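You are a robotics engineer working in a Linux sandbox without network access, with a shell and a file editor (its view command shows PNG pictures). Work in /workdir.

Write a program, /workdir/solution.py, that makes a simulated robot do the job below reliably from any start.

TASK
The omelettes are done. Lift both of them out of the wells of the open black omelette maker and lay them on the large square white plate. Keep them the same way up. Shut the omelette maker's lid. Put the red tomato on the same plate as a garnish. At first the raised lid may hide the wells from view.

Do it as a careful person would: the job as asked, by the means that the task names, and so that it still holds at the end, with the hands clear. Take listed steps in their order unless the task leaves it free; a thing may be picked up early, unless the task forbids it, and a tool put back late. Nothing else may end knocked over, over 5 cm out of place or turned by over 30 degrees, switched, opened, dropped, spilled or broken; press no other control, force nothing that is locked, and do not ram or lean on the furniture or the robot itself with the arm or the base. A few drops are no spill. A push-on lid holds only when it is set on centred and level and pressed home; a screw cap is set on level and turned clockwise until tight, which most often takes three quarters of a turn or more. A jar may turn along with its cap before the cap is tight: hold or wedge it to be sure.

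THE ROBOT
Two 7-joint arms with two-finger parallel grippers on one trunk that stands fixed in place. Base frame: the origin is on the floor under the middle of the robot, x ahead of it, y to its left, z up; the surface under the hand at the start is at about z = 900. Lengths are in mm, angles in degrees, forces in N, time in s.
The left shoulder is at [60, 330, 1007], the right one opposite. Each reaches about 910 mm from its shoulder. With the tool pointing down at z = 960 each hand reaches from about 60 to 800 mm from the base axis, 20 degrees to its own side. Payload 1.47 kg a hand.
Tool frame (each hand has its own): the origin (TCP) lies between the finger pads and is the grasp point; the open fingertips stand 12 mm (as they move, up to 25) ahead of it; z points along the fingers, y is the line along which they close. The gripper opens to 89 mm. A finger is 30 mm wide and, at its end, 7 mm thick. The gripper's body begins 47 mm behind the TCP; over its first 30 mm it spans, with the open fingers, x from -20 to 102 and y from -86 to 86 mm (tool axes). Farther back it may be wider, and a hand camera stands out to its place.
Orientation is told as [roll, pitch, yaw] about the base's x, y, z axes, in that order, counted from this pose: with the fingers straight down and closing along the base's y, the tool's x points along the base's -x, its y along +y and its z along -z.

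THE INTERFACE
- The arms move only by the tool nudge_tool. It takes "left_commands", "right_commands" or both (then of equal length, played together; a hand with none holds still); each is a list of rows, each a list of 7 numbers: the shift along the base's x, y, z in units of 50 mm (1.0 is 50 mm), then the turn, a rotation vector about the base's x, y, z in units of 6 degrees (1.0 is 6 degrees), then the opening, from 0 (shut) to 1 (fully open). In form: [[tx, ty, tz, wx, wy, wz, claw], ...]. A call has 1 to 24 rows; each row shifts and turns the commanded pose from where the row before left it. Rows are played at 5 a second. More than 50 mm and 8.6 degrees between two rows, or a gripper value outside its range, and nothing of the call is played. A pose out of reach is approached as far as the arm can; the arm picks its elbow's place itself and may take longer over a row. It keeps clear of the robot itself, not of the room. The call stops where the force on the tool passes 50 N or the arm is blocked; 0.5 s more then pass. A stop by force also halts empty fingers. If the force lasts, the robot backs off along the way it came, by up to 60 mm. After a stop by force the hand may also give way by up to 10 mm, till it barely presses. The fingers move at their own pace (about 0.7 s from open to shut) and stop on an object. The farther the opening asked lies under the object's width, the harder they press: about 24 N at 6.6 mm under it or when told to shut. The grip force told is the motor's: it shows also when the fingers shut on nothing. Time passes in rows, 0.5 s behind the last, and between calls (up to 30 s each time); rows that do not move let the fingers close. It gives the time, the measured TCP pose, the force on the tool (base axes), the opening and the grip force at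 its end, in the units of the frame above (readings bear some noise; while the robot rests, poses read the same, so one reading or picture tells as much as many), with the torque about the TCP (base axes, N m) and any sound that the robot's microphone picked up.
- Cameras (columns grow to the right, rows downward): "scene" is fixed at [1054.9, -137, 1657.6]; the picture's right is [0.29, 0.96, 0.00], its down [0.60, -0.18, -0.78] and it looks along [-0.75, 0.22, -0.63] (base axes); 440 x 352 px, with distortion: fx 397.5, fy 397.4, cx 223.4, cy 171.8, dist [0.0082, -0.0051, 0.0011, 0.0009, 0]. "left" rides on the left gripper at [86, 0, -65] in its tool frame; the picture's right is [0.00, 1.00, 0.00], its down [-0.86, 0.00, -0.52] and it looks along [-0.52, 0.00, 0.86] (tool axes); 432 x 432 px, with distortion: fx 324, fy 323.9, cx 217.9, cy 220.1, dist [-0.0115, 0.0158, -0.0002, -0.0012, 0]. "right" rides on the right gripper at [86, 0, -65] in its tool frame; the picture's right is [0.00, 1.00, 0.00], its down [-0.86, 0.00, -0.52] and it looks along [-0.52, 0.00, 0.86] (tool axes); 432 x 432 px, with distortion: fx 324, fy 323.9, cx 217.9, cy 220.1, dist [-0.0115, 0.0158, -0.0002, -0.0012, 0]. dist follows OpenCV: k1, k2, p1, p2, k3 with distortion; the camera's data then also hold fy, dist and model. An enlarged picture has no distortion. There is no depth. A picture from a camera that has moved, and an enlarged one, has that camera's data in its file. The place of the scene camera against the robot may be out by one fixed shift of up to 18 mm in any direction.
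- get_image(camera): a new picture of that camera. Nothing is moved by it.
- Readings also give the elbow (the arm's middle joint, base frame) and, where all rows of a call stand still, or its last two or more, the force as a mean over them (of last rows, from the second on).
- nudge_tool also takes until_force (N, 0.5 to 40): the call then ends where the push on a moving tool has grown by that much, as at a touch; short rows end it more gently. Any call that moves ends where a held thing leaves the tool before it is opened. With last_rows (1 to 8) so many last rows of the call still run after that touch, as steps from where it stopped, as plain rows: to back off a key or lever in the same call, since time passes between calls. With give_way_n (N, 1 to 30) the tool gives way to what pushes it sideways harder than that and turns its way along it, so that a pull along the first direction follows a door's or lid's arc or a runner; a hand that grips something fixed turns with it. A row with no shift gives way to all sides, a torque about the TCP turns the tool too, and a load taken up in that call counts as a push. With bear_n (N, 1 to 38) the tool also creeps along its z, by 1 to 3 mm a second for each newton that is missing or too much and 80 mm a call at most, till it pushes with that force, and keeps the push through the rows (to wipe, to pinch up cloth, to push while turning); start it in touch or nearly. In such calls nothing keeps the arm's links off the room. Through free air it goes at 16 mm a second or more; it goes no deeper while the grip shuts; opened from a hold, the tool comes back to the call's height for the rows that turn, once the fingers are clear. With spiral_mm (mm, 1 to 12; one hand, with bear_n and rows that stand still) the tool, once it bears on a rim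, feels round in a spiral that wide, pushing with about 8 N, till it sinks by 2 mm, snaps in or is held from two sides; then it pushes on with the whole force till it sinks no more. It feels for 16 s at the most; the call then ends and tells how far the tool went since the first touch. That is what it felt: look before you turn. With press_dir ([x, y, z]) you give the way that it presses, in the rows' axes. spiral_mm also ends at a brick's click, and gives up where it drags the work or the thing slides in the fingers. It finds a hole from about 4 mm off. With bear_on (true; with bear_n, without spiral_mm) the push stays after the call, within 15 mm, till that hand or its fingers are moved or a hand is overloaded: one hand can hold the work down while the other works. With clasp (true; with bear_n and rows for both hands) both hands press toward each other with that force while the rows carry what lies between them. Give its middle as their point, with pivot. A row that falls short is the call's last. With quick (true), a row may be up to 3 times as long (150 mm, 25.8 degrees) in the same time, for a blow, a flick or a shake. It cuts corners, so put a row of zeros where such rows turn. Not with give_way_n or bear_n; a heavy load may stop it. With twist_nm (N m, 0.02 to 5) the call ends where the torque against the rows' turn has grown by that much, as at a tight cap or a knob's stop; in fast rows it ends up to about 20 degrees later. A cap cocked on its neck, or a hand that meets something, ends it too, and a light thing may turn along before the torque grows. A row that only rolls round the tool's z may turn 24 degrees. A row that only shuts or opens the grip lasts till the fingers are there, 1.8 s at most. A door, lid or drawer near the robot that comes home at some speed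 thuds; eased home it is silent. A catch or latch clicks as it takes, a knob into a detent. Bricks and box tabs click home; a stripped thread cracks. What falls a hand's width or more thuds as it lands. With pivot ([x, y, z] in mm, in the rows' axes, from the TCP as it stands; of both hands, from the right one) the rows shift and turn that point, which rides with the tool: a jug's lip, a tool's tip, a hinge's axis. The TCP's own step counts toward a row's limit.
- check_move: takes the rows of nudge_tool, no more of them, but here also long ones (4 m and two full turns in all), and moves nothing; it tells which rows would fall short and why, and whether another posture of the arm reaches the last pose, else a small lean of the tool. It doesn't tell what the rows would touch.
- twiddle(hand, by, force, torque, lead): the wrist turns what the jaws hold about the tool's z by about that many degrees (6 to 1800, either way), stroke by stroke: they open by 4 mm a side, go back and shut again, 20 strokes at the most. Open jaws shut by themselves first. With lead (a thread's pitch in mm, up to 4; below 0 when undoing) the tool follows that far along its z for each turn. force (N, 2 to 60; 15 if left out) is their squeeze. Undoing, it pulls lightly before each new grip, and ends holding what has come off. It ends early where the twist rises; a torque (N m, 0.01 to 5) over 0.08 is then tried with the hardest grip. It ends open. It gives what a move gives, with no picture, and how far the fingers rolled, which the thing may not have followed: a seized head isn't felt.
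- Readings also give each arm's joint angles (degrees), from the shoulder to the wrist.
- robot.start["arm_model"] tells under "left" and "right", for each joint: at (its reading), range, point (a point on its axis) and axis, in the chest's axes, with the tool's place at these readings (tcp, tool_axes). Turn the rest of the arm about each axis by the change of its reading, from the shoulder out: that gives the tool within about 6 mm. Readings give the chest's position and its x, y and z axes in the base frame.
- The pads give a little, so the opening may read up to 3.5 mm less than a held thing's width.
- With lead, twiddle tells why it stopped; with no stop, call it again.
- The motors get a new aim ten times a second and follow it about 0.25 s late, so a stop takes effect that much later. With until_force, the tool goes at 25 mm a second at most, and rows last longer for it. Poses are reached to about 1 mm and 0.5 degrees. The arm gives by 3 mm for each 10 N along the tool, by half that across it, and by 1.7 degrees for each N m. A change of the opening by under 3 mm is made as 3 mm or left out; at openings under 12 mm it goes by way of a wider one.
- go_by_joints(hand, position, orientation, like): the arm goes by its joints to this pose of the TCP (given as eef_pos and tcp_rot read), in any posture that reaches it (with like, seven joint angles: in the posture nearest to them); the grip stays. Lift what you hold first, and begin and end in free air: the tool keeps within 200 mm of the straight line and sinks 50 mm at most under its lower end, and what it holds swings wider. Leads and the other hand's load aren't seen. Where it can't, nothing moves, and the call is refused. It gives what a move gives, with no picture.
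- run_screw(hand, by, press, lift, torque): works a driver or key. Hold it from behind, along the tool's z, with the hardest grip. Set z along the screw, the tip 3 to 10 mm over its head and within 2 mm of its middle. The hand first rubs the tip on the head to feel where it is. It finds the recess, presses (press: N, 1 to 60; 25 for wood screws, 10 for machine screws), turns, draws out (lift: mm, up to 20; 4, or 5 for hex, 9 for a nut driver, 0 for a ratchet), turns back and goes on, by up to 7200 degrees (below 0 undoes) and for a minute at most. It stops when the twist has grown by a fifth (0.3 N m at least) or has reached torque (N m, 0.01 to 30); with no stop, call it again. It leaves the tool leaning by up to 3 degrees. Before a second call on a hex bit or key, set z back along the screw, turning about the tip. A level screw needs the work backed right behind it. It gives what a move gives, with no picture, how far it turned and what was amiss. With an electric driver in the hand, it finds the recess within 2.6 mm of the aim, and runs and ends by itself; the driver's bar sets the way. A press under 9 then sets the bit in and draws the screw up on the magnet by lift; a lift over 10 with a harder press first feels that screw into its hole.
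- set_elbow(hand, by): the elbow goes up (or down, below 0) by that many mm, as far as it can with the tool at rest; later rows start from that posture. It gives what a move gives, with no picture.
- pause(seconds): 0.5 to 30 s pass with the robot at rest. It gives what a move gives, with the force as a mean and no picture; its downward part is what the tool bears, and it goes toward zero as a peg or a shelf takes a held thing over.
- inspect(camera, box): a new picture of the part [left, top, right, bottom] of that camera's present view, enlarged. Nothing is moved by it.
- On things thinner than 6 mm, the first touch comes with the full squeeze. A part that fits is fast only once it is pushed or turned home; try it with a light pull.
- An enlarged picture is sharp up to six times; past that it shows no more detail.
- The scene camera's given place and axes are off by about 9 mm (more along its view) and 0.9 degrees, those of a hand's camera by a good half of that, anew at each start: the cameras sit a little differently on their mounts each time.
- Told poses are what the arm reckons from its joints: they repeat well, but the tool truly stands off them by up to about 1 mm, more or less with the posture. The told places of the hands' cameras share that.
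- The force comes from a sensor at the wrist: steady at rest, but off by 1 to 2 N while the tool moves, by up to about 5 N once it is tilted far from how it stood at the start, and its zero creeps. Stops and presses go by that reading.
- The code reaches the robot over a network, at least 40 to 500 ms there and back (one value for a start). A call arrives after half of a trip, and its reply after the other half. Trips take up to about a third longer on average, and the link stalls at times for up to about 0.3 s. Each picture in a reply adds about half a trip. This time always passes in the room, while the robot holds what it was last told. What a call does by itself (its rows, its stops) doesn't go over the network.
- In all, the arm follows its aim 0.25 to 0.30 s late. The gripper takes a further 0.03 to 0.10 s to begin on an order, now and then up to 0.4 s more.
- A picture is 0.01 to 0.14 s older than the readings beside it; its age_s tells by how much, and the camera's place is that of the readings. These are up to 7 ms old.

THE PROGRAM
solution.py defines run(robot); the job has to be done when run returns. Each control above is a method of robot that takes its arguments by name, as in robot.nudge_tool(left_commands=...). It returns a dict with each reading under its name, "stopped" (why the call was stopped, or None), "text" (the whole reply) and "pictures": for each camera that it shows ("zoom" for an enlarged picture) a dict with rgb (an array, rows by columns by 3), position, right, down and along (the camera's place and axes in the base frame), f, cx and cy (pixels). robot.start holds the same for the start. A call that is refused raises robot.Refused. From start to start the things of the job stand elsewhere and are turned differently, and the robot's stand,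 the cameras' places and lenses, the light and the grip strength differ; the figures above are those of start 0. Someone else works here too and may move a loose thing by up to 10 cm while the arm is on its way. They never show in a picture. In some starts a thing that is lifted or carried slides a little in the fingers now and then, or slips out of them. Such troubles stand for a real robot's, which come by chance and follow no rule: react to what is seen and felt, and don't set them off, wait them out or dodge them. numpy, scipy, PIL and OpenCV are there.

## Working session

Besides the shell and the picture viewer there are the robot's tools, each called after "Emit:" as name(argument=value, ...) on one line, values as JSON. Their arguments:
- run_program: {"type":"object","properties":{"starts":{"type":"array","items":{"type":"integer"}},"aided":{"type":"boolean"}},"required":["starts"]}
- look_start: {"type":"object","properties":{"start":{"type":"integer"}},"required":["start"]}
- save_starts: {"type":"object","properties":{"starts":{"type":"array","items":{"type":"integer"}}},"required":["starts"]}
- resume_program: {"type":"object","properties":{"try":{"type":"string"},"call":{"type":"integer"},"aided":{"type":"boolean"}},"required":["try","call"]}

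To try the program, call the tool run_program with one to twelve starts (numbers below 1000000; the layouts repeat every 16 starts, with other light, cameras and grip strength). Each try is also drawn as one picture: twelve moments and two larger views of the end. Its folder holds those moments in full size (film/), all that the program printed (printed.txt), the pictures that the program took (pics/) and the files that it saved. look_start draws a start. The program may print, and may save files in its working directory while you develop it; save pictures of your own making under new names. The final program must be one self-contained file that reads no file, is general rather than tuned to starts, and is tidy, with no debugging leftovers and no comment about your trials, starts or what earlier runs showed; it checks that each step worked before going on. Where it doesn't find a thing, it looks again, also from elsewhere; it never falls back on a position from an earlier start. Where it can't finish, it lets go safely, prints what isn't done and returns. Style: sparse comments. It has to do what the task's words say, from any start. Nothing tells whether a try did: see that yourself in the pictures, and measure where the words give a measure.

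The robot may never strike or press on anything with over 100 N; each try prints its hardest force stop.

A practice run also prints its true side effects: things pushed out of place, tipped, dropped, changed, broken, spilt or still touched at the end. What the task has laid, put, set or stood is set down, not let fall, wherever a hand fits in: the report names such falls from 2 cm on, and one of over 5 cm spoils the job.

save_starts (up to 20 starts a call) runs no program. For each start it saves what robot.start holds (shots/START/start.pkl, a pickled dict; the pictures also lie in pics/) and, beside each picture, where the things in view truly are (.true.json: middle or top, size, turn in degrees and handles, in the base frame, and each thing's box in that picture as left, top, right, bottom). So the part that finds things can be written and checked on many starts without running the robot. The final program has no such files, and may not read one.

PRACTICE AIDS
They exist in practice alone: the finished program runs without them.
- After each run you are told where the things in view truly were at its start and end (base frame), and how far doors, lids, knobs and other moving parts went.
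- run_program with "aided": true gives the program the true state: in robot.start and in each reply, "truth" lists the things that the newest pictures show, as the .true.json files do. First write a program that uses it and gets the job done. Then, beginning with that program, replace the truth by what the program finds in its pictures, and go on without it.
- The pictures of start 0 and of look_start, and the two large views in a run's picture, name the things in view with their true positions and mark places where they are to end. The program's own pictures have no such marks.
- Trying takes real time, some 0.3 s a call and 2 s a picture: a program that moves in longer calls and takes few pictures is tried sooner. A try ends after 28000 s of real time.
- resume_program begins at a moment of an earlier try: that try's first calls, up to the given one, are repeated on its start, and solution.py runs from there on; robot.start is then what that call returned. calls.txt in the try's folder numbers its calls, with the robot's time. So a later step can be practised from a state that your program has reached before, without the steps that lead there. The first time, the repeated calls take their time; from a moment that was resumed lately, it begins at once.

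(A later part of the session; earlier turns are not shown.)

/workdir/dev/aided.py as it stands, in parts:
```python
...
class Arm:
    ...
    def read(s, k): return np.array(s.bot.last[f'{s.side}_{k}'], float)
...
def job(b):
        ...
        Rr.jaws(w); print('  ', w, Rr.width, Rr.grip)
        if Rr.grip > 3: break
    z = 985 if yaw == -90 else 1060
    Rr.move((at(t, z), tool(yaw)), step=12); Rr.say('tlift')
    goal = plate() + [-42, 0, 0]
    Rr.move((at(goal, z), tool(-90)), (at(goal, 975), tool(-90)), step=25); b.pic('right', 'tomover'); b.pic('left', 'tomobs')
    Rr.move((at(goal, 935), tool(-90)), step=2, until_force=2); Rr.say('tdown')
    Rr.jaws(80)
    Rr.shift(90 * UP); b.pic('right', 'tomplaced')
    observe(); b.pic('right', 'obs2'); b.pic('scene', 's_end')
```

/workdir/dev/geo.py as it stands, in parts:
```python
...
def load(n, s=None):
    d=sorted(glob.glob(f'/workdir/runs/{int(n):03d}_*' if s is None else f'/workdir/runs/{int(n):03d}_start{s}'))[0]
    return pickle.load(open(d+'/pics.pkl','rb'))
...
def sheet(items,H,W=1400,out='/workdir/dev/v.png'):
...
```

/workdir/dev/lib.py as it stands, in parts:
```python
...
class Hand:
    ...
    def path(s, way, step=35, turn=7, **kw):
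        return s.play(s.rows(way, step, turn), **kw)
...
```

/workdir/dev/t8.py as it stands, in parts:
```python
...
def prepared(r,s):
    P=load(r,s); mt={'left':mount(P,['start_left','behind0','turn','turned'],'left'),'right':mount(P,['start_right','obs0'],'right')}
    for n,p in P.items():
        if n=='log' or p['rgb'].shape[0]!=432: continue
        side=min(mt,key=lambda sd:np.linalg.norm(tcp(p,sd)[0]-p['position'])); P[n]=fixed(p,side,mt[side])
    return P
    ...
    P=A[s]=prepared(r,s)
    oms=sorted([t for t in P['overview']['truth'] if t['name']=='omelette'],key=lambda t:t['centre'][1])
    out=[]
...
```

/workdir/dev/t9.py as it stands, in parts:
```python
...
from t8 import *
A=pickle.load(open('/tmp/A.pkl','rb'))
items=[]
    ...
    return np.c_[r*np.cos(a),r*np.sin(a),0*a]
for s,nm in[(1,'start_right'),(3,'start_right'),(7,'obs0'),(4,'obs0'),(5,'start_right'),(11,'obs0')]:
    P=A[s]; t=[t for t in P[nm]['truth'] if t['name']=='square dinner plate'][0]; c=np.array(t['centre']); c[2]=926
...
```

View /workdir/dev/v.png

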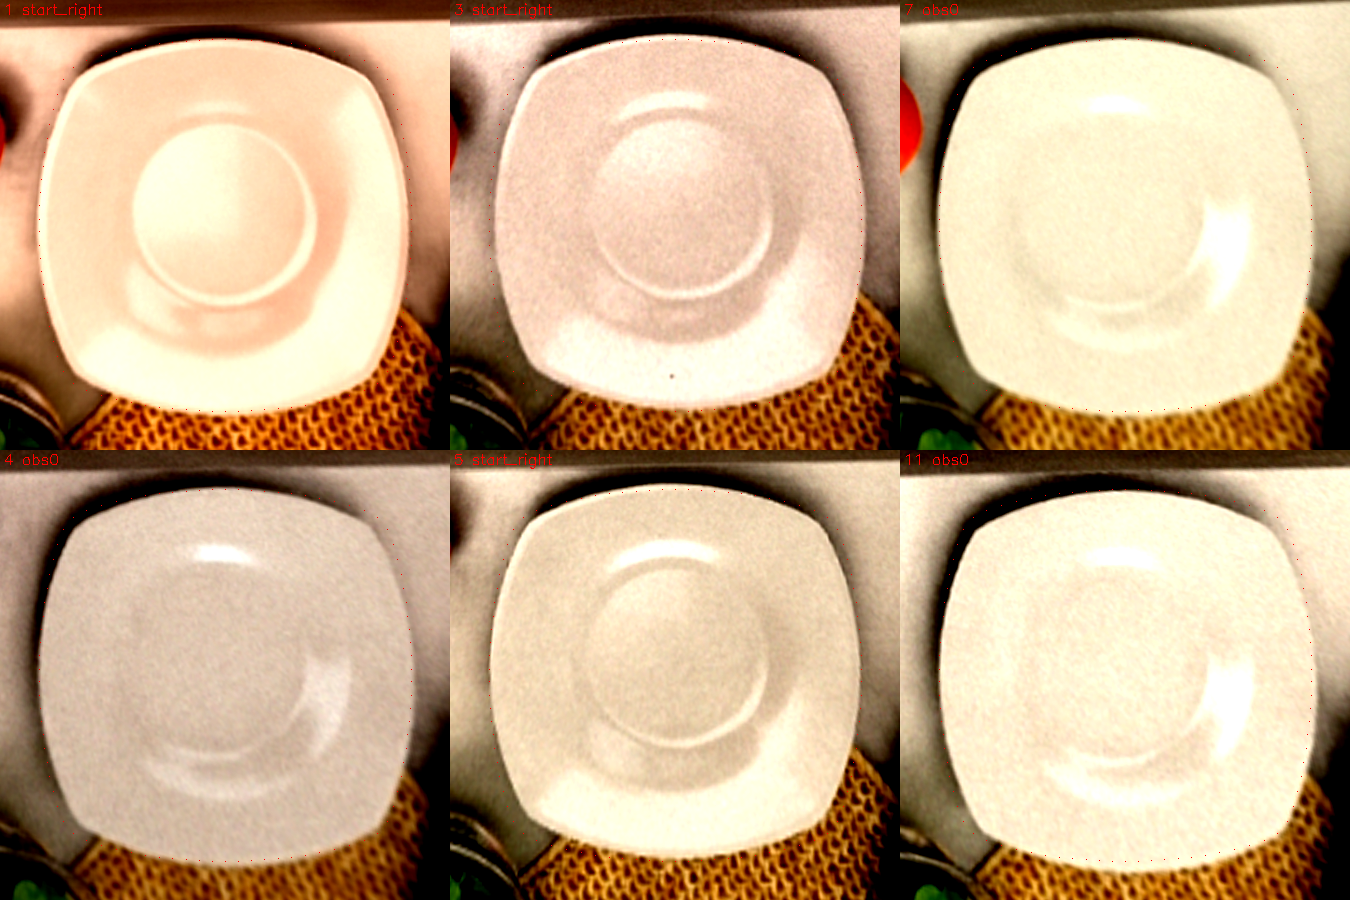

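```bash
cd /workdir; ls runs/016_start4 runs/016_start4/pics | head -30; sed -n '1,8p;38,50p;66,82p' runs/016_start4/calls.txt | cut -c1-330; cat runs/016_start4/pics/$(ls runs/016_start4/pics | grep json | sed -n 8p) | cut -c1-700
```

```text
runs/016_start4:
calls.txt
film
film.png
pics
pics.pkl
printed.txt
solution.py

runs/016_start4/pics:
000_left.json
000_left.png
000_right.json
000_right.png
000_scene.json
000_scene.png
002_right.json
002_right.png
004_left.json
004_left.png
007_left.json
007_left.png
009_left.json
009_left.png
012_left.json
012_left.png
013_scene.json
013_scene.png
015_left.json
015_left.png
1 2.1 s nudge_tool
2 2.3 s get_image
3 3.5 s nudge_tool
4 3.7 s get_image
5 7.1 s nudge_tool
6 7.3 s get_image
7 10.7 s nudge_tool
8 10.9 s get_image
38 53.3 s nudge_tool
39 53.5 s get_image
40 55.4 s nudge_tool
41 57.3 s nudge_tool
42 59.2 s nudge_tool
43 61.2 s nudge_tool
44 63.1 s nudge_tool
45 65.1 s nudge_tool
46 67.1 s nudge_tool
47 69.0 s nudge_tool
48 70.8 s nudge_tool
49 71.0 s get_image
50 74.6 s nudge_tool
66 97.1 s nudge_tool
67 99.1 s nudge_tool
68 101.0 s nudge_tool
69 103.0 s nudge_tool
70 105.0 s nudge_tool
71 106.5 s nudge_tool
72 109.8 s nudge_tool
73 109.9 s get_image
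74 111.9 s nudge_tool
75 115.1 s nudge_tool
76 116.5 s nudge_tool
77 118.1 s nudge_tool
78 119.6 s nudge_tool
79 121.1 s nudge_tool
80 122.0 s nudge_tool
81 123.2 s nudge_tool
82 123.3 s get_image
{"position": [668.7, 194.3, 1124.0], "right": [-0.2218, -0.9751, 0.0039], "down": [-0.8349, 0.1919, 0.5157], "along": [-0.5037, 0.1112, -0.8567], "f": 324.0, "cx": 217.9, "cy": 220.1, "fy": 323.9, "dist": [-0.0115, 0.0158, -0.0002, -0.0012, 0], "model": "radial", "age_s": 0.093}
```

```bash
cd /workdir; python - <<'EOF'
import pickle,numpy as np
for s in range(32):
    st=pickle.load(open(f'shots/{s}/start.pkl','rb'))
    if s<16: print(s,st['left_eef_pos'],st['right_eef_pos'],st['chest position'],st['arm_model']['left']['point'][0],st['pictures']['left']['f'],st['pictures']['right']['f'])
print(st.keys())
EOF
```

```text
0 [305.6, 244.5, 1265.8] [315.5, -56.2, 1266.2] [0.0, -0.2, 1007.1] [60.0, 330.0, 0.0] 324.0 324.0
1 [293.0, 129.6, 1266.3] [302.8, -104.2, 1265.4] [-0.1, 0.2, 1007.0] [60.0, 330.0, 0.0] 324.0 324.0
2 [277.7, 158.7, 1265.5] [306.0, -93.4, 1266.7] [-0.0, 0.0, 1007.0] [60.0, 330.0, 0.0] 324.0 324.0
3 [273.1, 167.8, 1290.1] [306.2, -94.1, 1265.6] [0.1, -0.1, 1007.0] [60.0, 330.0, 0.0] 324.0 324.0
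4 [316.1, 230.9, 1265.5] [388.9, -45.2, 1265.7] [0.1, 0.0, 1007.0] [60.0, 330.0, 0.0] 324.0 324.0
5 [355.8, 163.9, 1265.6] [302.7, -106.5, 1265.1] [-0.1, -0.1, 1007.0] [60.0, 330.0, 0.0] 324.0 324.0
6 [309.1, 240.6, 1294.5] [316.1, -54.8, 1266.1] [-0.1, -0.1, 1007.1] [60.0, 330.0, 0.0] 324.0 324.0
7 [300.2, 112.5, 1265.7] [351.9, -171.9, 1265.5] [-0.1, 0.0, 1007.0] [60.0, 330.0, 0.0] 324.0 324.0
8 [351.1, 174.2, 1265.8] [302.9, -105.2, 1265.8] [0.2, -0.1, 1006.9] [60.0, 330.0, 0.0] 324.0 324.0
9 [350.2, 175.8, 1266.1] [298.4, -116.0, 1265.8] [0.1, 0.0, 1007.1] [60.0, 330.0, 0.0] 324.0 324.0
10 [288.3, 139.2, 1311.5] [314.2, -63.6, 1266.1] [-0.1, -0.1, 1007.0] [60.0, 330.0, 0.0] 324.0 324.0
11 [278.1, 159.6, 1310.0] [327.5, -329.5, 1230.1] [0.1, -0.2, 1007.2] [60.0, 330.0, 0.0] 324.0 324.0
12 [317.6, 228.7, 1265.4] [306.5, -93.7, 1265.8] [-0.0, -0.0, 1007.0] [60.0, 330.0, 0.0] 324.0 324.0
13 [325.1, 218.3, 1266.1] [315.1, -54.5, 1266.1] [-0.1, -0.1, 1006.9] [60.0, 330.0, 0.0] 324.0 324.0
14 [315.8, 231.8, 1265.7] [312.9, -67.8, 1266.0] [0.1, -0.1, 1007.0] [60.0, 330.0, 0.0] 324.0 324.0
15 [321.9, 222.4, 1266.2] [298.3, -116.9, 1265.6] [0.2, -0.0, 1007.1] [60.0, 330.0, 0.0] 324.0 324.0
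dict_keys(['stopped', 'text', 'clock', 'left_eef_pos', 'left_tcp_rot', 'left_wrist_force', 'left_torque', 'left_width', 'left_grip_force', 'left_joint angles', 'left_elbow', 'right_eef_pos', 'right_tcp_rot', 'right_wrist_force', 'right_torque', 'right_width', 'right_grip_force', 'right_joint angles', 'right_elbow', 'chest position', 'chest axes', 'pictures', 'arm_model'])
```

```bash
mkdir -p /workdir/src; cd /workdir; cat > src/a_vision.py <<'EOF'
"""Serve two omelettes from an omelette maker on a square plate, shut the lid and add a tomato.

The left hand moves the omelettes and the lid; the right hand watches the plate and moves the tomato.
Lengths are in mm and angles in degrees. Places on the maker are given from its hinge: u toward the
handle, v to the left.
"""
import itertools
import math
from collections import namedtuple

import cv2
import numpy as np
from scipy.spatial.transform import Rotation

UP = np.array([0.0, 0.0, 1.0])
TOOL_DOWN = np.diag([-1.0, 1.0, -1.0])
FULLY_OPEN = 89.0

TABLE = 900.0
HINGE_Z = TABLE + 54
LID_OPEN = 99.0
BAND = (204.0, 8.0)  # the handle's outer band: along the lid and above it
WELL = (71.0, 51.0)  # a well's middle: u and |v|
PLATE_RIM_Z = TABLE + 26
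PLATE_FLOOR_Z = TABLE + 10
TOMATO_RADIUS = 33.5

Omelette = namedtuple('Omelette', 'centre axis outline')


class Failed(Exception):
    """A step that could not be done."""


def unit(a):
    return a / np.linalg.norm(a, axis=-1, keepdims=True)


def turn(axis, degrees):
    return Rotation.from_rotvec(np.multiply.outer(np.radians(degrees), unit(np.asarray(axis, float)))).as_matrix()


def heading(degrees):
    a = np.radians(degrees)
    return np.stack([np.cos(a), np.sin(a), np.zeros_like(a)], -1)


def at(p, z):
    return np.array([p[0], p[1], z], float)


def apart(p, q):
    return math.hypot(p[0] - q[0], p[1] - q[1])


def pointing_down(yaw):
    return turn(UP, yaw) @ TOOL_DOWN


def tip_ahead(width):
    """How far the fingertips stand ahead of the TCP at this opening."""
    return math.sqrt(55 ** 2 - (width / 2 - 9) ** 2) - 30


def blur(layer, sigma):
    return cv2.GaussianBlur(layer, (0, 0), sigma)


def disc(size):
    return cv2.getStructuringElement(cv2.MORPH_ELLIPSE, (size, size))


class Frame:
    """A thing's place on the table."""

    def __init__(self, x, y, yaw):
        self.origin, self.yaw = np.array([x, y, 0.0]), yaw
        self.u, self.v = heading(yaw), heading(yaw + 90)

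    def point(self, u, v, z):
        return self.origin + u * self.u + v * self.v + z * UP

    def local(self, p):
        return (p - self.origin) @ self.u, (p - self.origin) @ self.v


class View:
    """An undistorted picture with its camera's place and axes (right, down, along)."""

    def __init__(self, picture, position=None, axes=None):
        self.position = np.array(picture['position'], float) if position is None else position
        self.axes = np.array([picture[k] for k in ('right', 'down', 'along')], float).T if axes is None else axes
        self.focal = np.array([picture['f'], picture.get('fy', picture['f'])])
        self.middle = np.array([picture['cx'], picture['cy']])
        rgb = np.asarray(picture['rgb'], np.float32)
        K = np.array([[self.focal[0], 0, self.middle[0]], [0, self.focal[1], self.middle[1]], [0, 0, 1]])
        dist = np.array(picture.get('dist', np.zeros(5)), float)
        maps = cv2.initUndistortRectifyMap(K, dist, None, K, rgb.shape[1::-1], cv2.CV_32FC1)
        self.rgb = cv2.remap(rgb, *maps, cv2.INTER_LINEAR, borderMode=cv2.BORDER_REPLICATE)

    def pixels(self, points):
        c = (points - self.position) @ self.axes
        return c[..., :2] / np.maximum(c[..., 2:], 1.0) * self.focal + self.middle

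    def ray(self, pixel):
        return unit(self.axes @ np.append((pixel - self.middle) / self.focal, 1.0))

    def on_level(self, pixel, z):
        ray = self.ray(pixel)
        return self.position + ray * (z - self.position[2]) / ray[2]

    def sample(self, layer, points):
        """The layer's values at a 2-D array of points; NaN outside the picture."""
        return cv2.remap(layer, self.pixels(points).astype(np.float32), None, cv2.INTER_LINEAR,
                         borderValue=(math.nan,) * 3)


def on_table(poses):
    return turn(UP, poses[:, 2]), np.c_[poses[:, :2], np.zeros(len(poses))]


def fit_outline(view, layer, outline, contrast, guess, span, step, gaps, place=on_table):
    """The pose, coarse to fine, at which the layer is higher just inside an outline than outside.

    The outline is a pair of points and outward normals. Also gives the share of it that agrees.
    """
    points, normals = outline
    best, span, step = (np.array(a, float) for a in (guess, span, step))
    for gap in gaps:
        ticks = [np.linspace(-s, s, 2 * round(s / d) + 1) for s, d in zip(span, step)]
        poses = best + np.array(list(itertools.product(*ticks)))
        R, t = place(best[None])
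        pixel_size = np.linalg.norm(R[0] @ points.mean(0) + t[0] - view.position) / view.focal[0]
        smooth = blur(layer, float(np.clip(0.4 * gap / pixel_size, 0.6, 5)))
        scores = []
        for some in np.array_split(poses, len(poses) // 4000 + 1):
            R, t = place(some)
            inner, outer = (view.sample(smooth, (points + g * normals) @ R.transpose(0, 2, 1) + t[:, None])
                            for g in (-gap, gap))
            scores.append(np.nan_to_num(np.tanh((inner - outer) / contrast)).mean(1))
        scores = np.concatenate(scores)
        best, span, step = poses[scores.argmax()], 1.5 * step, step / 2
    return best, scores.max()


def finger_outline(width):
    y, z = width / 2, tip_ahead(width)
    edges = [((15, y + 7.6, z - 14), (15, y + 7.6, z - 2), (0, 1, 0)),
             ((15, y + 6, z), (15, y + 3, z), (0, 0, 1.4)),
             ((10, y, z - 0.4), (-10, y, z - 0.4), (0, -1, 0)),
             ((-13.8, y, z - 4), (-13.8, y, z - 24), (0, -1.4, 0))]
    points = np.vstack([np.linspace(a, b, 10) for a, b, _ in edges])
    normals = np.repeat([n for _, _, n in edges], 10, axis=0)
    return tuple(np.vstack([a, a * [1, -1, 1]]) for a in (points, normals))


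def find_mount(pictures, position, axes):
    """A hand camera's true place and axes in the tool frame, from where it shows the open fingers."""
    view = View({**pictures[0], 'rgb': np.max([p['rgb'] for p in pictures], 0)}, position, axes)
    grey = view.rgb.max(-1)
    finger = max(float(np.median(grey[-30:, :40])), 10.0)

    def place(errors):
        R = turn(axes[:, 2], errors[:, 3])
        return R, position - R @ (position + errors[:, :3])[..., None][..., 0].T.T[..., None][..., 0] if False else position - np.einsum('kij,kj->ki', R, position + errors[:, :3])

    error, score = fit_outline(view, -np.clip(grey / finger, 1, 3), finger_outline(FULLY_OPEN), 1.5, np.zeros(4),
                               (16, 16, 18, 0), (2, 2, 2, 1), (2.5, 1.2, 0.7, 0.5, 0.4, 0.4), place)
    return position + error[:3], turn(axes[:, 2], -error[3]) @ axes, score


def lid_outline():
    """The raised lid's edge in the maker's frame: half an ellipse on straight sides."""
    a = np.radians(np.linspace(0, 180, 40))
    side = np.linspace(40, 120, 9)
    flat = np.vstack([np.c_[130 + 87 * np.sin(a), 107 * np.cos(a)], np.c_[side, 0 * side + 107], np.c_[side, 0 * side - 107]])
    out = np.vstack([unit(np.c_[107 * np.sin(a), 87 * np.cos(a)]), [[0, 1]] * 9, [[0, -1]] * 9])
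    R = turn((0, 1, 0), -LID_OPEN)
    return np.c_[flat, np.full(len(flat), BAND[1])] @ R.T + HINGE_Z * UP, np.c_[out, np.zeros(len(out))] @ R.T


def find_lid(view, near=None):
    """The maker's frame from its raised lid, or None."""
    darkness = -np.log(np.clip(view.rgb.max(-1), 40, 140))
    guess, span = ((520, 180, 0), (200, 220, 40)) if near is None else ((*near.origin[:2], near.yaw), (120, 120, 24))
    pose, score = fit_outline(view, darkness, lid_outline(), 0.6, guess, span, (8, 10, 8), (12, 6, 3, 2, 1.5, 1.5))
    return Frame(*pose), score


def plate_outline():
    """The plate's rim: four arcs, with the corners rounded."""
    a = np.arange(0.0, 360.0, 5.0)
    off = np.radians(a - 90 * np.arange(4)[:, None])
    arcs = np.sqrt(240 ** 2 - (116 * np.sin(off)) ** 2) - 116 * np.cos(off)
    radius = (arcs ** -40).sum(0) ** (-1 / 40)
    return heading(a) * radius[:, None] + PLATE_RIM_Z * UP, heading(a)


def find_plate(view, near=None):
    """The plate's middle, or None."""
    whiteness = np.log(view.rgb.min(-1) + 40)
    guess, span = ((500, -50, 0), (240, 400, 45)) if near is None else ((*near[:2], 0), (120, 120, 45))
    pose, score = fit_outline(view, whiteness, plate_outline(), 0.04, guess, span, (8, 8, 15), (8, 5, 3, 2.5))
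    return pose, score


def redness(view):
    r, g, b = blur(view.rgb, 0.8).transpose(2, 0, 1)
    return (r - g - np.abs(g - b) * 0.5) / (r + 30)


def find_tomato(view, z, near=None):
    """The tomato's middle at this height, or None."""
    red = redness(view)
    mask = cv2.morphologyEx((red > 0.3).astype(np.uint8), cv2.MORPH_OPEN, disc(5))
    _, _, stats, middles = cv2.connectedComponentsWithStats(mask)
    found = []
    for area, pixel in zip(stats[1:, cv2.CC_STAT_AREA], middles[1:]):
        centre, ray = view.on_level(pixel, z), view.ray(pixel)
        whole = math.pi * (TOMATO_RADIUS * view.focal[0] / np.linalg.norm(centre - view.position)) ** 2
        if area < 0.25 * whole or near is not None and apart(centre, near) > 160:
            continue
        ring = turn(ray, np.arange(0.0, 360.0, 7.5)) @ unit(np.cross(ray, view.axes[:, 0]))
        pose, score = fit_outline(view, red, (TOMATO_RADIUS * ring + z * UP, ring), 0.2, (*centre[:2], 0),
                                  (24, 24, 0), (3, 3, 1), (6, 4, 3, 3))
        found.append((score, at(pose, z), area / whole))
    return sorted(found, key=lambda f: -f[0])
EOF
python - <<'EOF'
import re
s=open('/workdir/src/a_vision.py').read()
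s=s.replace("return R, position - R @ (position + errors[:, :3])[..., None][..., 0].T.T[..., None][..., 0] if False else position - np.einsum","return R, position - np.einsum")
open('/workdir/src/a_vision.py','w').write(s)
EOF
cat > dev/u1.py <<'EOF'
import sys,pickle,json,time; sys.path[:0]=['/workdir/src','/workdir/dev']
from a_vision import *
from geo import load,sheet
np.set_printoptions(precision=1,suppress=True,linewidth=170)
def tcp(st,side): return np.array(st[side+'_eef_pos']),Rotation.from_euler('xyz',st[side+'_tcp_rot'],degrees=True).as_matrix()@TOOL_DOWN
def mount(pics,st,side):
    t,R=tcp(st,side); v=View(pics[0]); return find_mount(pics,R.T@(v.position-t),R.T@v.axes)
def view(p,st,side,mt):
    t,R=tcp(st,side); return View(p,t+R@mt[0],R@mt[1])
def truth(s):
    T={}
    for c in('scene','left','right'):
        for t in json.load(open(f'/workdir/shots/{s}/pics/000_{c}.true.json'))['things']: T[t['name']]=t
    return T
if __name__=='__main__':
  for s in range(32):
    st=pickle.load(open(f'shots/{s}/start.pkl','rb')); T=truth(s); t0=time.time()
    V={}; out=[]
    for side in('left','right'):
        p=st['pictures'][side]; mt=mount([p],st,side); V[side]=view(p,st,side,mt); out.append('%.2f'%mt[2])
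    t1=time.time()
    f,sc=find_lid(V['left']); l=T['omelette maker lid']; h=math.degrees(math.atan2(l['axis'][0],-l['axis'][1]))
    out.append('lid %.2f %s %.1f'%(sc,np.array(f.local(np.array(l['pivot']))),f.yaw-h))
    t2=time.time()
    for side in('right','left'):
        p,sc=find_plate(V[side]); out.append('plate %.2f %s'%(sc,p[:2]-T['square dinner plate']['centre'][:2]))
    t3=time.time()
    out.append(' '.join('%.2f %s %.1f'%(a,b[:2]-T['tomato']['centre'][:2],c) for a,b,c in find_tomato(V['right'],934)))
    print(s,' | '.join(out))
  print(t1-t0,t2-t1,t3-t2)
EOF
python dev/u1.py
```

```text
0 0.72 | 0.63 | lid 0.69 [-0.4  4.6] 1.0 | plate 0.99 [1. 1.] | plate 0.55 [-108.  234.] | 0.88 [-0.4  0.2] 1.2 0.24 [ 671.5 -112.5] 0.7
1 0.52 | 0.39 | lid 0.50 [-1.5 -1.7] 2.5 | plate 0.99 [ 2. -1.] | plate 0.75 [1. 0.] | 0.86 [ 0.8 -1.8] 1.2 0.14 [ 665.3 -140.9] 0.4
2 0.73 | 0.52 | lid 0.76 [-1.1  0.3] 2.0 | plate 1.00 [ 6. -1.] | plate 0.67 [ 0. -1.] | 0.86 [ 3.9 -2.5] 1.1
3 0.77 | 0.51 | lid 0.75 [-2.   2.3] 1.3 | plate 0.98 [0. 3.] | plate 0.71 [-2. -5.] | 0.86 [-1.7  3. ] 1.1 0.11 [ 631.8 -122.1] 0.3
4 0.73 | 0.56 | lid 0.70 [-0.3  0.4] 2.0 | plate 0.99 [3. 0.] | plate 0.57 [-101.  256.] | 0.89 [ 0.8 -0.5] 1.6 0.22 [ 721.7 -123.2] 0.4
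5 0.75 | 0.24 | lid 0.75 [-0.3  2.7] 2.0 | plate 0.84 [-5.  9.] | plate 0.64 [-1. -4.] | 0.81 [-13.7   7.3] 1.2
6 0.77 | 0.46 | lid 0.77 [ 3.  -1.1] 1.5 | plate 1.00 [4. 0.] | plate 0.53 [-92. 252.] | 0.86 [ 2.1 -1.2] 1.1
7 0.72 | 0.56 | lid 0.78 [-1.   1.3] 1.5 | plate 1.00 [ 3. -1.] | plate 0.53 [-97. 248.] | 0.88 [-0.1 -1. ] 1.0
8 0.71 | 0.66 | lid 0.65 [-0.3 -2.7] 3.8 | plate 0.99 [0. 0.] | plate 0.61 [-3. -1.] | 0.88 [-1.3  0.4] 1.1 0.17 [ 677.7 -139.4] 0.5
9 0.58 | 0.27 | lid 0.64 [-2.7 -0.6] 2.5 | plate 0.76 [-7. 12.] | plate 0.57 [-76. 269.] | 0.80 [-15.5  10.1] 1.3 0.12 [ 688.2 -154.3] 0.3
10 0.66 | 0.49 | lid 0.66 [0.1 0.5] 1.5 | plate 0.97 [-2.  4.] | plate 0.93 [1. 0.] | 0.86 [-6.2  4.2] 1.1
11 0.62 | 0.74 | lid 0.51 [-11.1   5. ] 18.3 | plate 0.57 [ -34. -260.] | plate 0.93 [3. 2.] | 0.81 [4.2 0.7] 0.9 0.32 [-218.4 -170.6] 1.0 0.12 [488.6  13.4] 0.3
12 0.78 | 0.64 | lid 0.71 [-0.2  3.3] 1.5 | plate 0.99 [ 3. -2.] | plate 0.58 [-97. 252.] | 0.87 [ 0.2 -2.3] 1.1 0.16 [ 697.6 -133.8] 0.5
13 0.77 | 0.29 | lid 0.65 [-5.8  1.2] 3.5 | plate 0.77 [-7. 12.] | plate 0.62 [-75. 248.] | 0.79 [-11.9   8.5] 1.2
14 0.79 | 0.56 | lid 0.71 [1.8 1.5] 2.0 | plate 0.99 [1. 0.] | plate 0.54 [-109.  255.] | 0.88 [ 0.4 -0.3] 1.1 0.22 [ 688.4 -140.1] 0.7
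15 0.72 | 0.63 | lid 0.71 [-0.7  3.2] 0.8 | plate 0.99 [3. 0.] | plate 0.54 [-90. 254.] | 0.88 [ 0.9 -1.2] 1.2 0.12 [ 676.2 -112.2] 0.3
16 0.36 | 0.53 | lid 0.74 [4.5 4.1] 0.3 | plate 0.99 [1. 1.] | plate 0.55 [-71. 269.] | 0.87 [-1.5 -0.2] 1.0 0.25 [ 667.5 -116.2] 0.7
17 0.78 | 0.66 | lid 0.66 [-0.8  1.3] 1.8 | plate 1.00 [6. 3.] | plate 0.50 [-93. 271.] | 0.87 [5.2 2.3] 1.1 0.24 [ 698.5 -133.8] 0.7
18 0.72 | 0.33 | lid 0.74 [-0.3  0.4] 1.5 | plate 0.99 [-1. -2.] | plate 0.69 [0. 0.] | 0.87 [-2.8 -1.7] 1.3 0.28 [ 708.9 -130.2] 0.7
19 0.53 | 0.33 | lid 0.66 [-1.8  1.4] 1.0 | plate 0.68 [  1. -10.] | plate 0.57 [-74. 254.] | 0.91 [-3.9  0.7] 1.2
20 0.70 | 0.59 | lid 0.44 [0.2 0.5] 3.0 | plate 0.99 [6. 3.] | plate 0.67 [ 0. -3.] | 0.90 [4. 2.] 1.5 0.27 [ 732.7 -119.6] 0.7
21 0.76 | 0.49 | lid 0.71 [-0.5  1.1] 1.5 | plate 0.99 [-2.  2.] | plate 0.49 [-69. 271.] | 0.89 [-5.6  4.6] 1.2
22 0.58 | 0.39 | lid 0.58 [-0.8 -5.4] 2.8 | plate 0.88 [5. 6.] | plate 0.95 [3. 4.] | 0.87 [-6.   7.5] 1.0
23 0.74 | 0.46 | lid 0.74 [0.3 3.4] 0.5 | plate 1.00 [1. 2.] | plate 0.67 [-6. -3.] | 0.87 [0.8 1. ] 1.1 0.24 [ 697.1 -139.1] 0.7
24 0.79 | 0.60 | lid 0.60 [-1.6 -0.7] 2.3 | plate 1.00 [3. 5.] | plate 0.82 [1. 0.] | 0.89 [2.9 3.2] 1.2 0.11 [ 683.7 -133.1] 0.3
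25 0.77 | 0.51 | lid 0.69 [-2.9  0.3] 2.3 | plate 1.00 [3. 1.] | plate 0.55 [-76. 270.] | 0.88 [-1.   0.6] 1.5 0.14 [ 690.5 -137.3] 0.3
26 0.77 | 0.25 | lid 0.64 [-4.1  0.4] 2.0 | plate 0.91 [-2.  6.] | plate 0.55 [-65. 252.] | 0.77 [-9.3  2. ] 0.9
27 0.65 | 0.55 | lid 0.46 [-11.6  -1.9] 5.8 | plate 0.40 [ 151. -180.] | plate 0.76 [ 5. -2.] | 0.84 [ 2.1 -2. ] 0.9 0.24 [442.8  -0.7] 0.5
28 0.51 | 0.63 | lid 0.41 [-7.5  5.1] -1.2 | plate 1.00 [4. 2.] | plate 0.83 [2. 5.] | 0.87 [2.8 1.1] 1.1 0.18 [ 700.5 -127. ] 0.6
29 0.74 | 0.32 | lid 0.73 [-4.3 -0.3] 2.0 | plate 0.82 [3. 5.] | plate 0.95 [ 3. -2.] | 0.83 [-7.   4.3] 0.8
30 0.79 | 0.63 | lid 0.66 [-1.8  2.7] 2.0 | plate 1.00 [3. 1.] | plate 0.64 [-94. 253.] | 0.88 [ 1.1 -0.5] 1.1 0.27 [ 703.1 -143.2] 0.8
31 0.79 | 0.59 | lid 0.51 [-3.  -1.6] 3.3 | plate 0.97 [ 1. -5.] | plate 0.55 [-70. 273.] | 0.86 [-1.6 -4.5] 1.4 0.19 [ 683.2 -117.7] 0.7
0.43655991554260254 0.23085713386535645 0.8468222618103027
```

```bash
cd /workdir; cat > dev/u2.py <<'EOF'
from u1 import *
RUNS=[(15,7),(16,1),(16,2),(16,3),(16,4),(16,5),(16,11)]
def prepared(r,s):
    P=load(r,s); P.pop('log')
    mt={'left':mount([P[n] for n in['start_left','behind0','turn','turned']],P['start_left']['state'],'left'),'right':mount([P[n] for n in['start_right','obs0']],P['start_right']['state'],'right')}
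    print(s,[round(float(m[2]),2) for m in mt.values()])
    V={}
    for n,p in P.items():
        if p['rgb'].shape[0]!=432: V[n]=View(p)
        else:
            side=min(mt,key=lambda sd:np.linalg.norm(tcp(p['state'],sd)[0]-p['position'])); V[n]=view(p,p['state'],side,mt[side])
        V[n].truth=p['truth']
    return V
if __name__=='__main__':
  A={s:prepared(r,s) for r,s in RUNS}; pickle.dump(A,open('/tmp/A.pkl','wb'))
  def tr(V,n,name):
    ks=list(V); 
    for k in ks[ks.index(n)::-1]+ks:
        for t in V[k].truth or []:
            if t['name']==name: return t
  for s,V in A.items():
    out=[]
    for n in('behind0','behind1','shut2'):
        f,sc=find_lid(V[n]); l=tr(V,n,'omelette maker lid'); h=math.degrees(math.atan2(l['axis'][0],-l['axis'][1]))
        out.append('%.2f %s %.1f'%(sc,np.array(f.local(np.array(l['pivot']))),f.yaw-h))
    pc=np.array(tr(V,'obs0','square dinner plate')['centre'])
    for n in('obs0','Aobs','Bobs','obs1'):
        p,sc=find_plate(V[n],pc+30); out.append('P%.2f %s'%(sc,p[:2]-pc[:2]))
    for n in('obs0','tom0','tom1','tom2','tomplaced','obs2'):
        c=np.array(tr(V,n,'tomato')['centre'])
        out.append(' '.join('T%.2f %s'%(a,b[:2]-c[:2]) for a,b,_ in find_tomato(V[n],c[2])[:1]))
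    print(s,'|'.join(out))
  items=[]
  for s,n in[(1,'overview'),(3,'Aplaced'),(4,'obs2'),(7,'Bhover'),(4,'Aplaced'),(11,'obs2')]:
    v=A[s][n]; g=blur(v.rgb,1); y=(g[...,0]-g[...,2])/(g[...,0]+40)
    items+=[(n,v.rgb),('',np.clip(y*400,0,255))]
  sheet(items,345)
EOF
cd dev; python u2.py
```

```text
7 [0.73, 0.74]
1 [0.76, 0.47]
2 [0.78, 0.67]
3 [0.78, 0.6]
4 [0.76, 0.58]
5 [0.79, 0.47]
11 [0.75, 0.75]
7 0.72 [-2.1  1.3] 0.3|0.27 [-41.2  31.9] -6.4|0.22 [-8.8 21.8] 34.9|P0.98 [ 3. -1.]|P0.77 [ 2. -1.]|P0.78 [2. 0.]|P0.98 [3. 0.]|T0.87 [0.5 0.2]|T0.88 [ 0.2 -0.2]|T0.89 [-0.4 -0.6]|T0.83 [-0.3 -0.8]|T0.81 [ 0.4 -1. ]|T0.73 [ 0.3 -1.4]
1 0.70 [-1.9  1.7] 0.5|0.20 [-29.4 -73.4] 43.3|0.26 [ -0. -29.] 27.4|P0.96 [ 1. -3.]|P0.75 [ 1. -1.]|P0.74 [ 2. -1.]|P0.97 [ 2. -1.]|T0.85 [-0.5 -1. ]|T0.87 [ 0.4 -1. ]|T0.89 [-1.3 -0.5]|T0.84 [-1.  -0.8]|T0.83 [-0.7 -1.2]|T0.68 [ 0.4 -0.1]
2 0.71 [-1.3  1.5] 0.5|0.25 [-17.8 -59. ] 33.5|0.26 [-79.3  -2.8] -4.1|P0.98 [ 6. -3.]|P0.78 [ 6. -3.]|P0.79 [ 6. -3.]|P0.98 [ 7. -3.]|T0.86 [ 3.6 -1.7]|T0.87 [ 3.5 -2. ]|T0.87 [ 0.3 -1.6]|T0.81 [ 0.5 -0.9]|T0.78 [ 0.8 -1.5]|T0.66 [ 2.1 -3.8]
3 0.70 [-1.3  3.4] 0.0|0.27 [5.  2.4] -7.2|0.27 [-85.7   3.9] 0.1|P0.96 [-3.  3.]|P0.74 [-3.  3.]|P0.78 [-2.  4.]|P0.97 [-2.  3.]|T0.86 [-1.9  3.8]|T0.88 [-1.2  2.2]|T0.90 [-0.1  0.6]|T0.87 [-0.1  0.2]|T0.82 [0.9 0.4]|T0.71 [-4.   3.5]
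4 0.66 [-1.8  1.1] 1.0|0.25 [-17.5 -57.4] 33.7|0.28 [-84.9  -3.4] 1.3|P0.99 [2. 0.]|P0.76 [ 2. -1.]|P0.82 [3. 0.]|P0.98 [3. 0.]|T0.86 [0.5 0.4]|T0.87 [ 0.6 -0.3]|T0.87 [-0.2 -0.3]|T0.81 [ 0.  -0.3]|T0.81 [ 0.4 -0.8]|T0.71 [1.2 0.5]
5 0.72 [-1.5  3.1] 0.0|0.25 [-15.9 -56.2] 32.5|0.27 [-86.4  -5.8] 0.3|P0.96 [-2.  0.]|P0.72 [-1. -1.]|P0.77 [-2.  0.]|P0.96 [-1. -1.]|T0.87 [-1.6  0.6]|T0.89 [-1.8  0.4]|T0.90 [-0.3  0.6]|T0.86 [-0.2  0.3]|T0.84 [0.3 1.1]|T0.74 [-3.7 -0.3]
11 0.70 [-1.3  0.2] 1.0|0.22 [  4.3 -10.3] -4.5|0.25 [  5.  -25.1] 29.4|P0.97 [4. 1.]|P0.73 [3. 2.]|P0.75 [3. 2.]|P0.97 [3. 2.]|T0.29 [11.4  0.6]|T0.85 [2.  0.8]|T0.89 [-0.2  0.8]|T0.83 [ 0.1 -0.2]|T0.82 [0.2 0.1]|T0.72 [0.2 2.6]
```

View /workdir/dev/v.png

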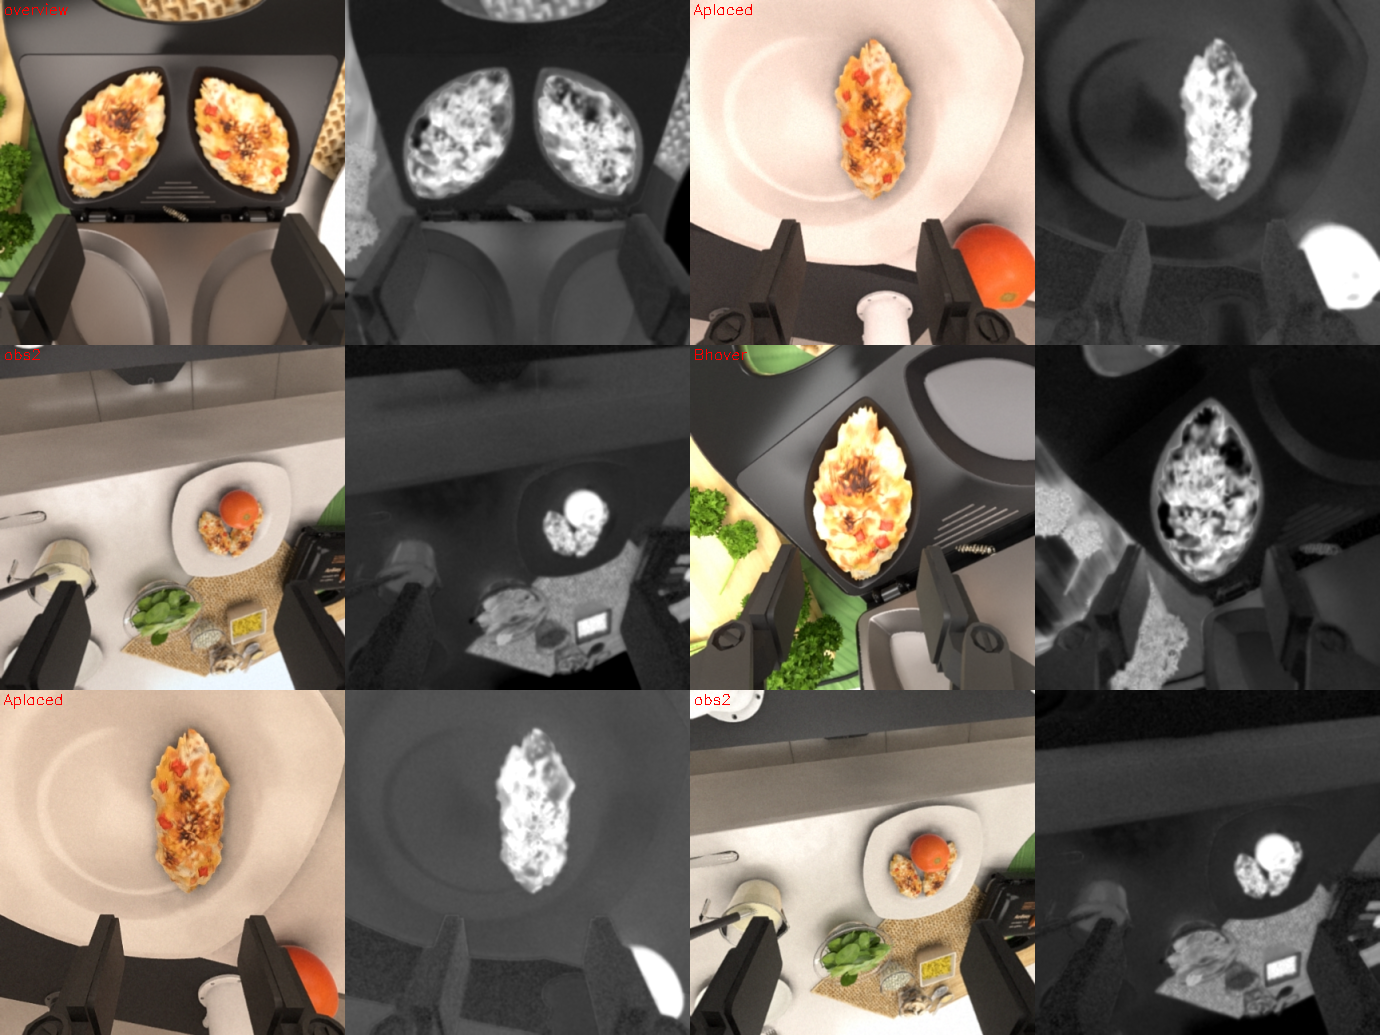

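```bash
cd /workdir; cat > dev/u3.py <<'EOF'
from u2 import *
A=pickle.load(open('/tmp/A.pkl','rb'))
def clutter(view):
    shade=np.log(blur(view.rgb,1.0)+40)
    slope=np.hypot(*np.gradient(shade,axis=(0,1))).max(-1)
    return cv2.morphologyEx((slope>0.025).astype(np.float32),cv2.MORPH_CLOSE,disc(21))
items=[]
for s,n in[(11,'start_right'),(11,'obs1'),(11,'tom0'),(11,'tom1'),(4,'obs1'),(4,'tom0')]:
    v=A[s][n]; items+=[(n,v.rgb),('',clutter(v)*255)]
sheet(items,345)
EOF
cd dev; python u3.py
```

```text
(no output)
```

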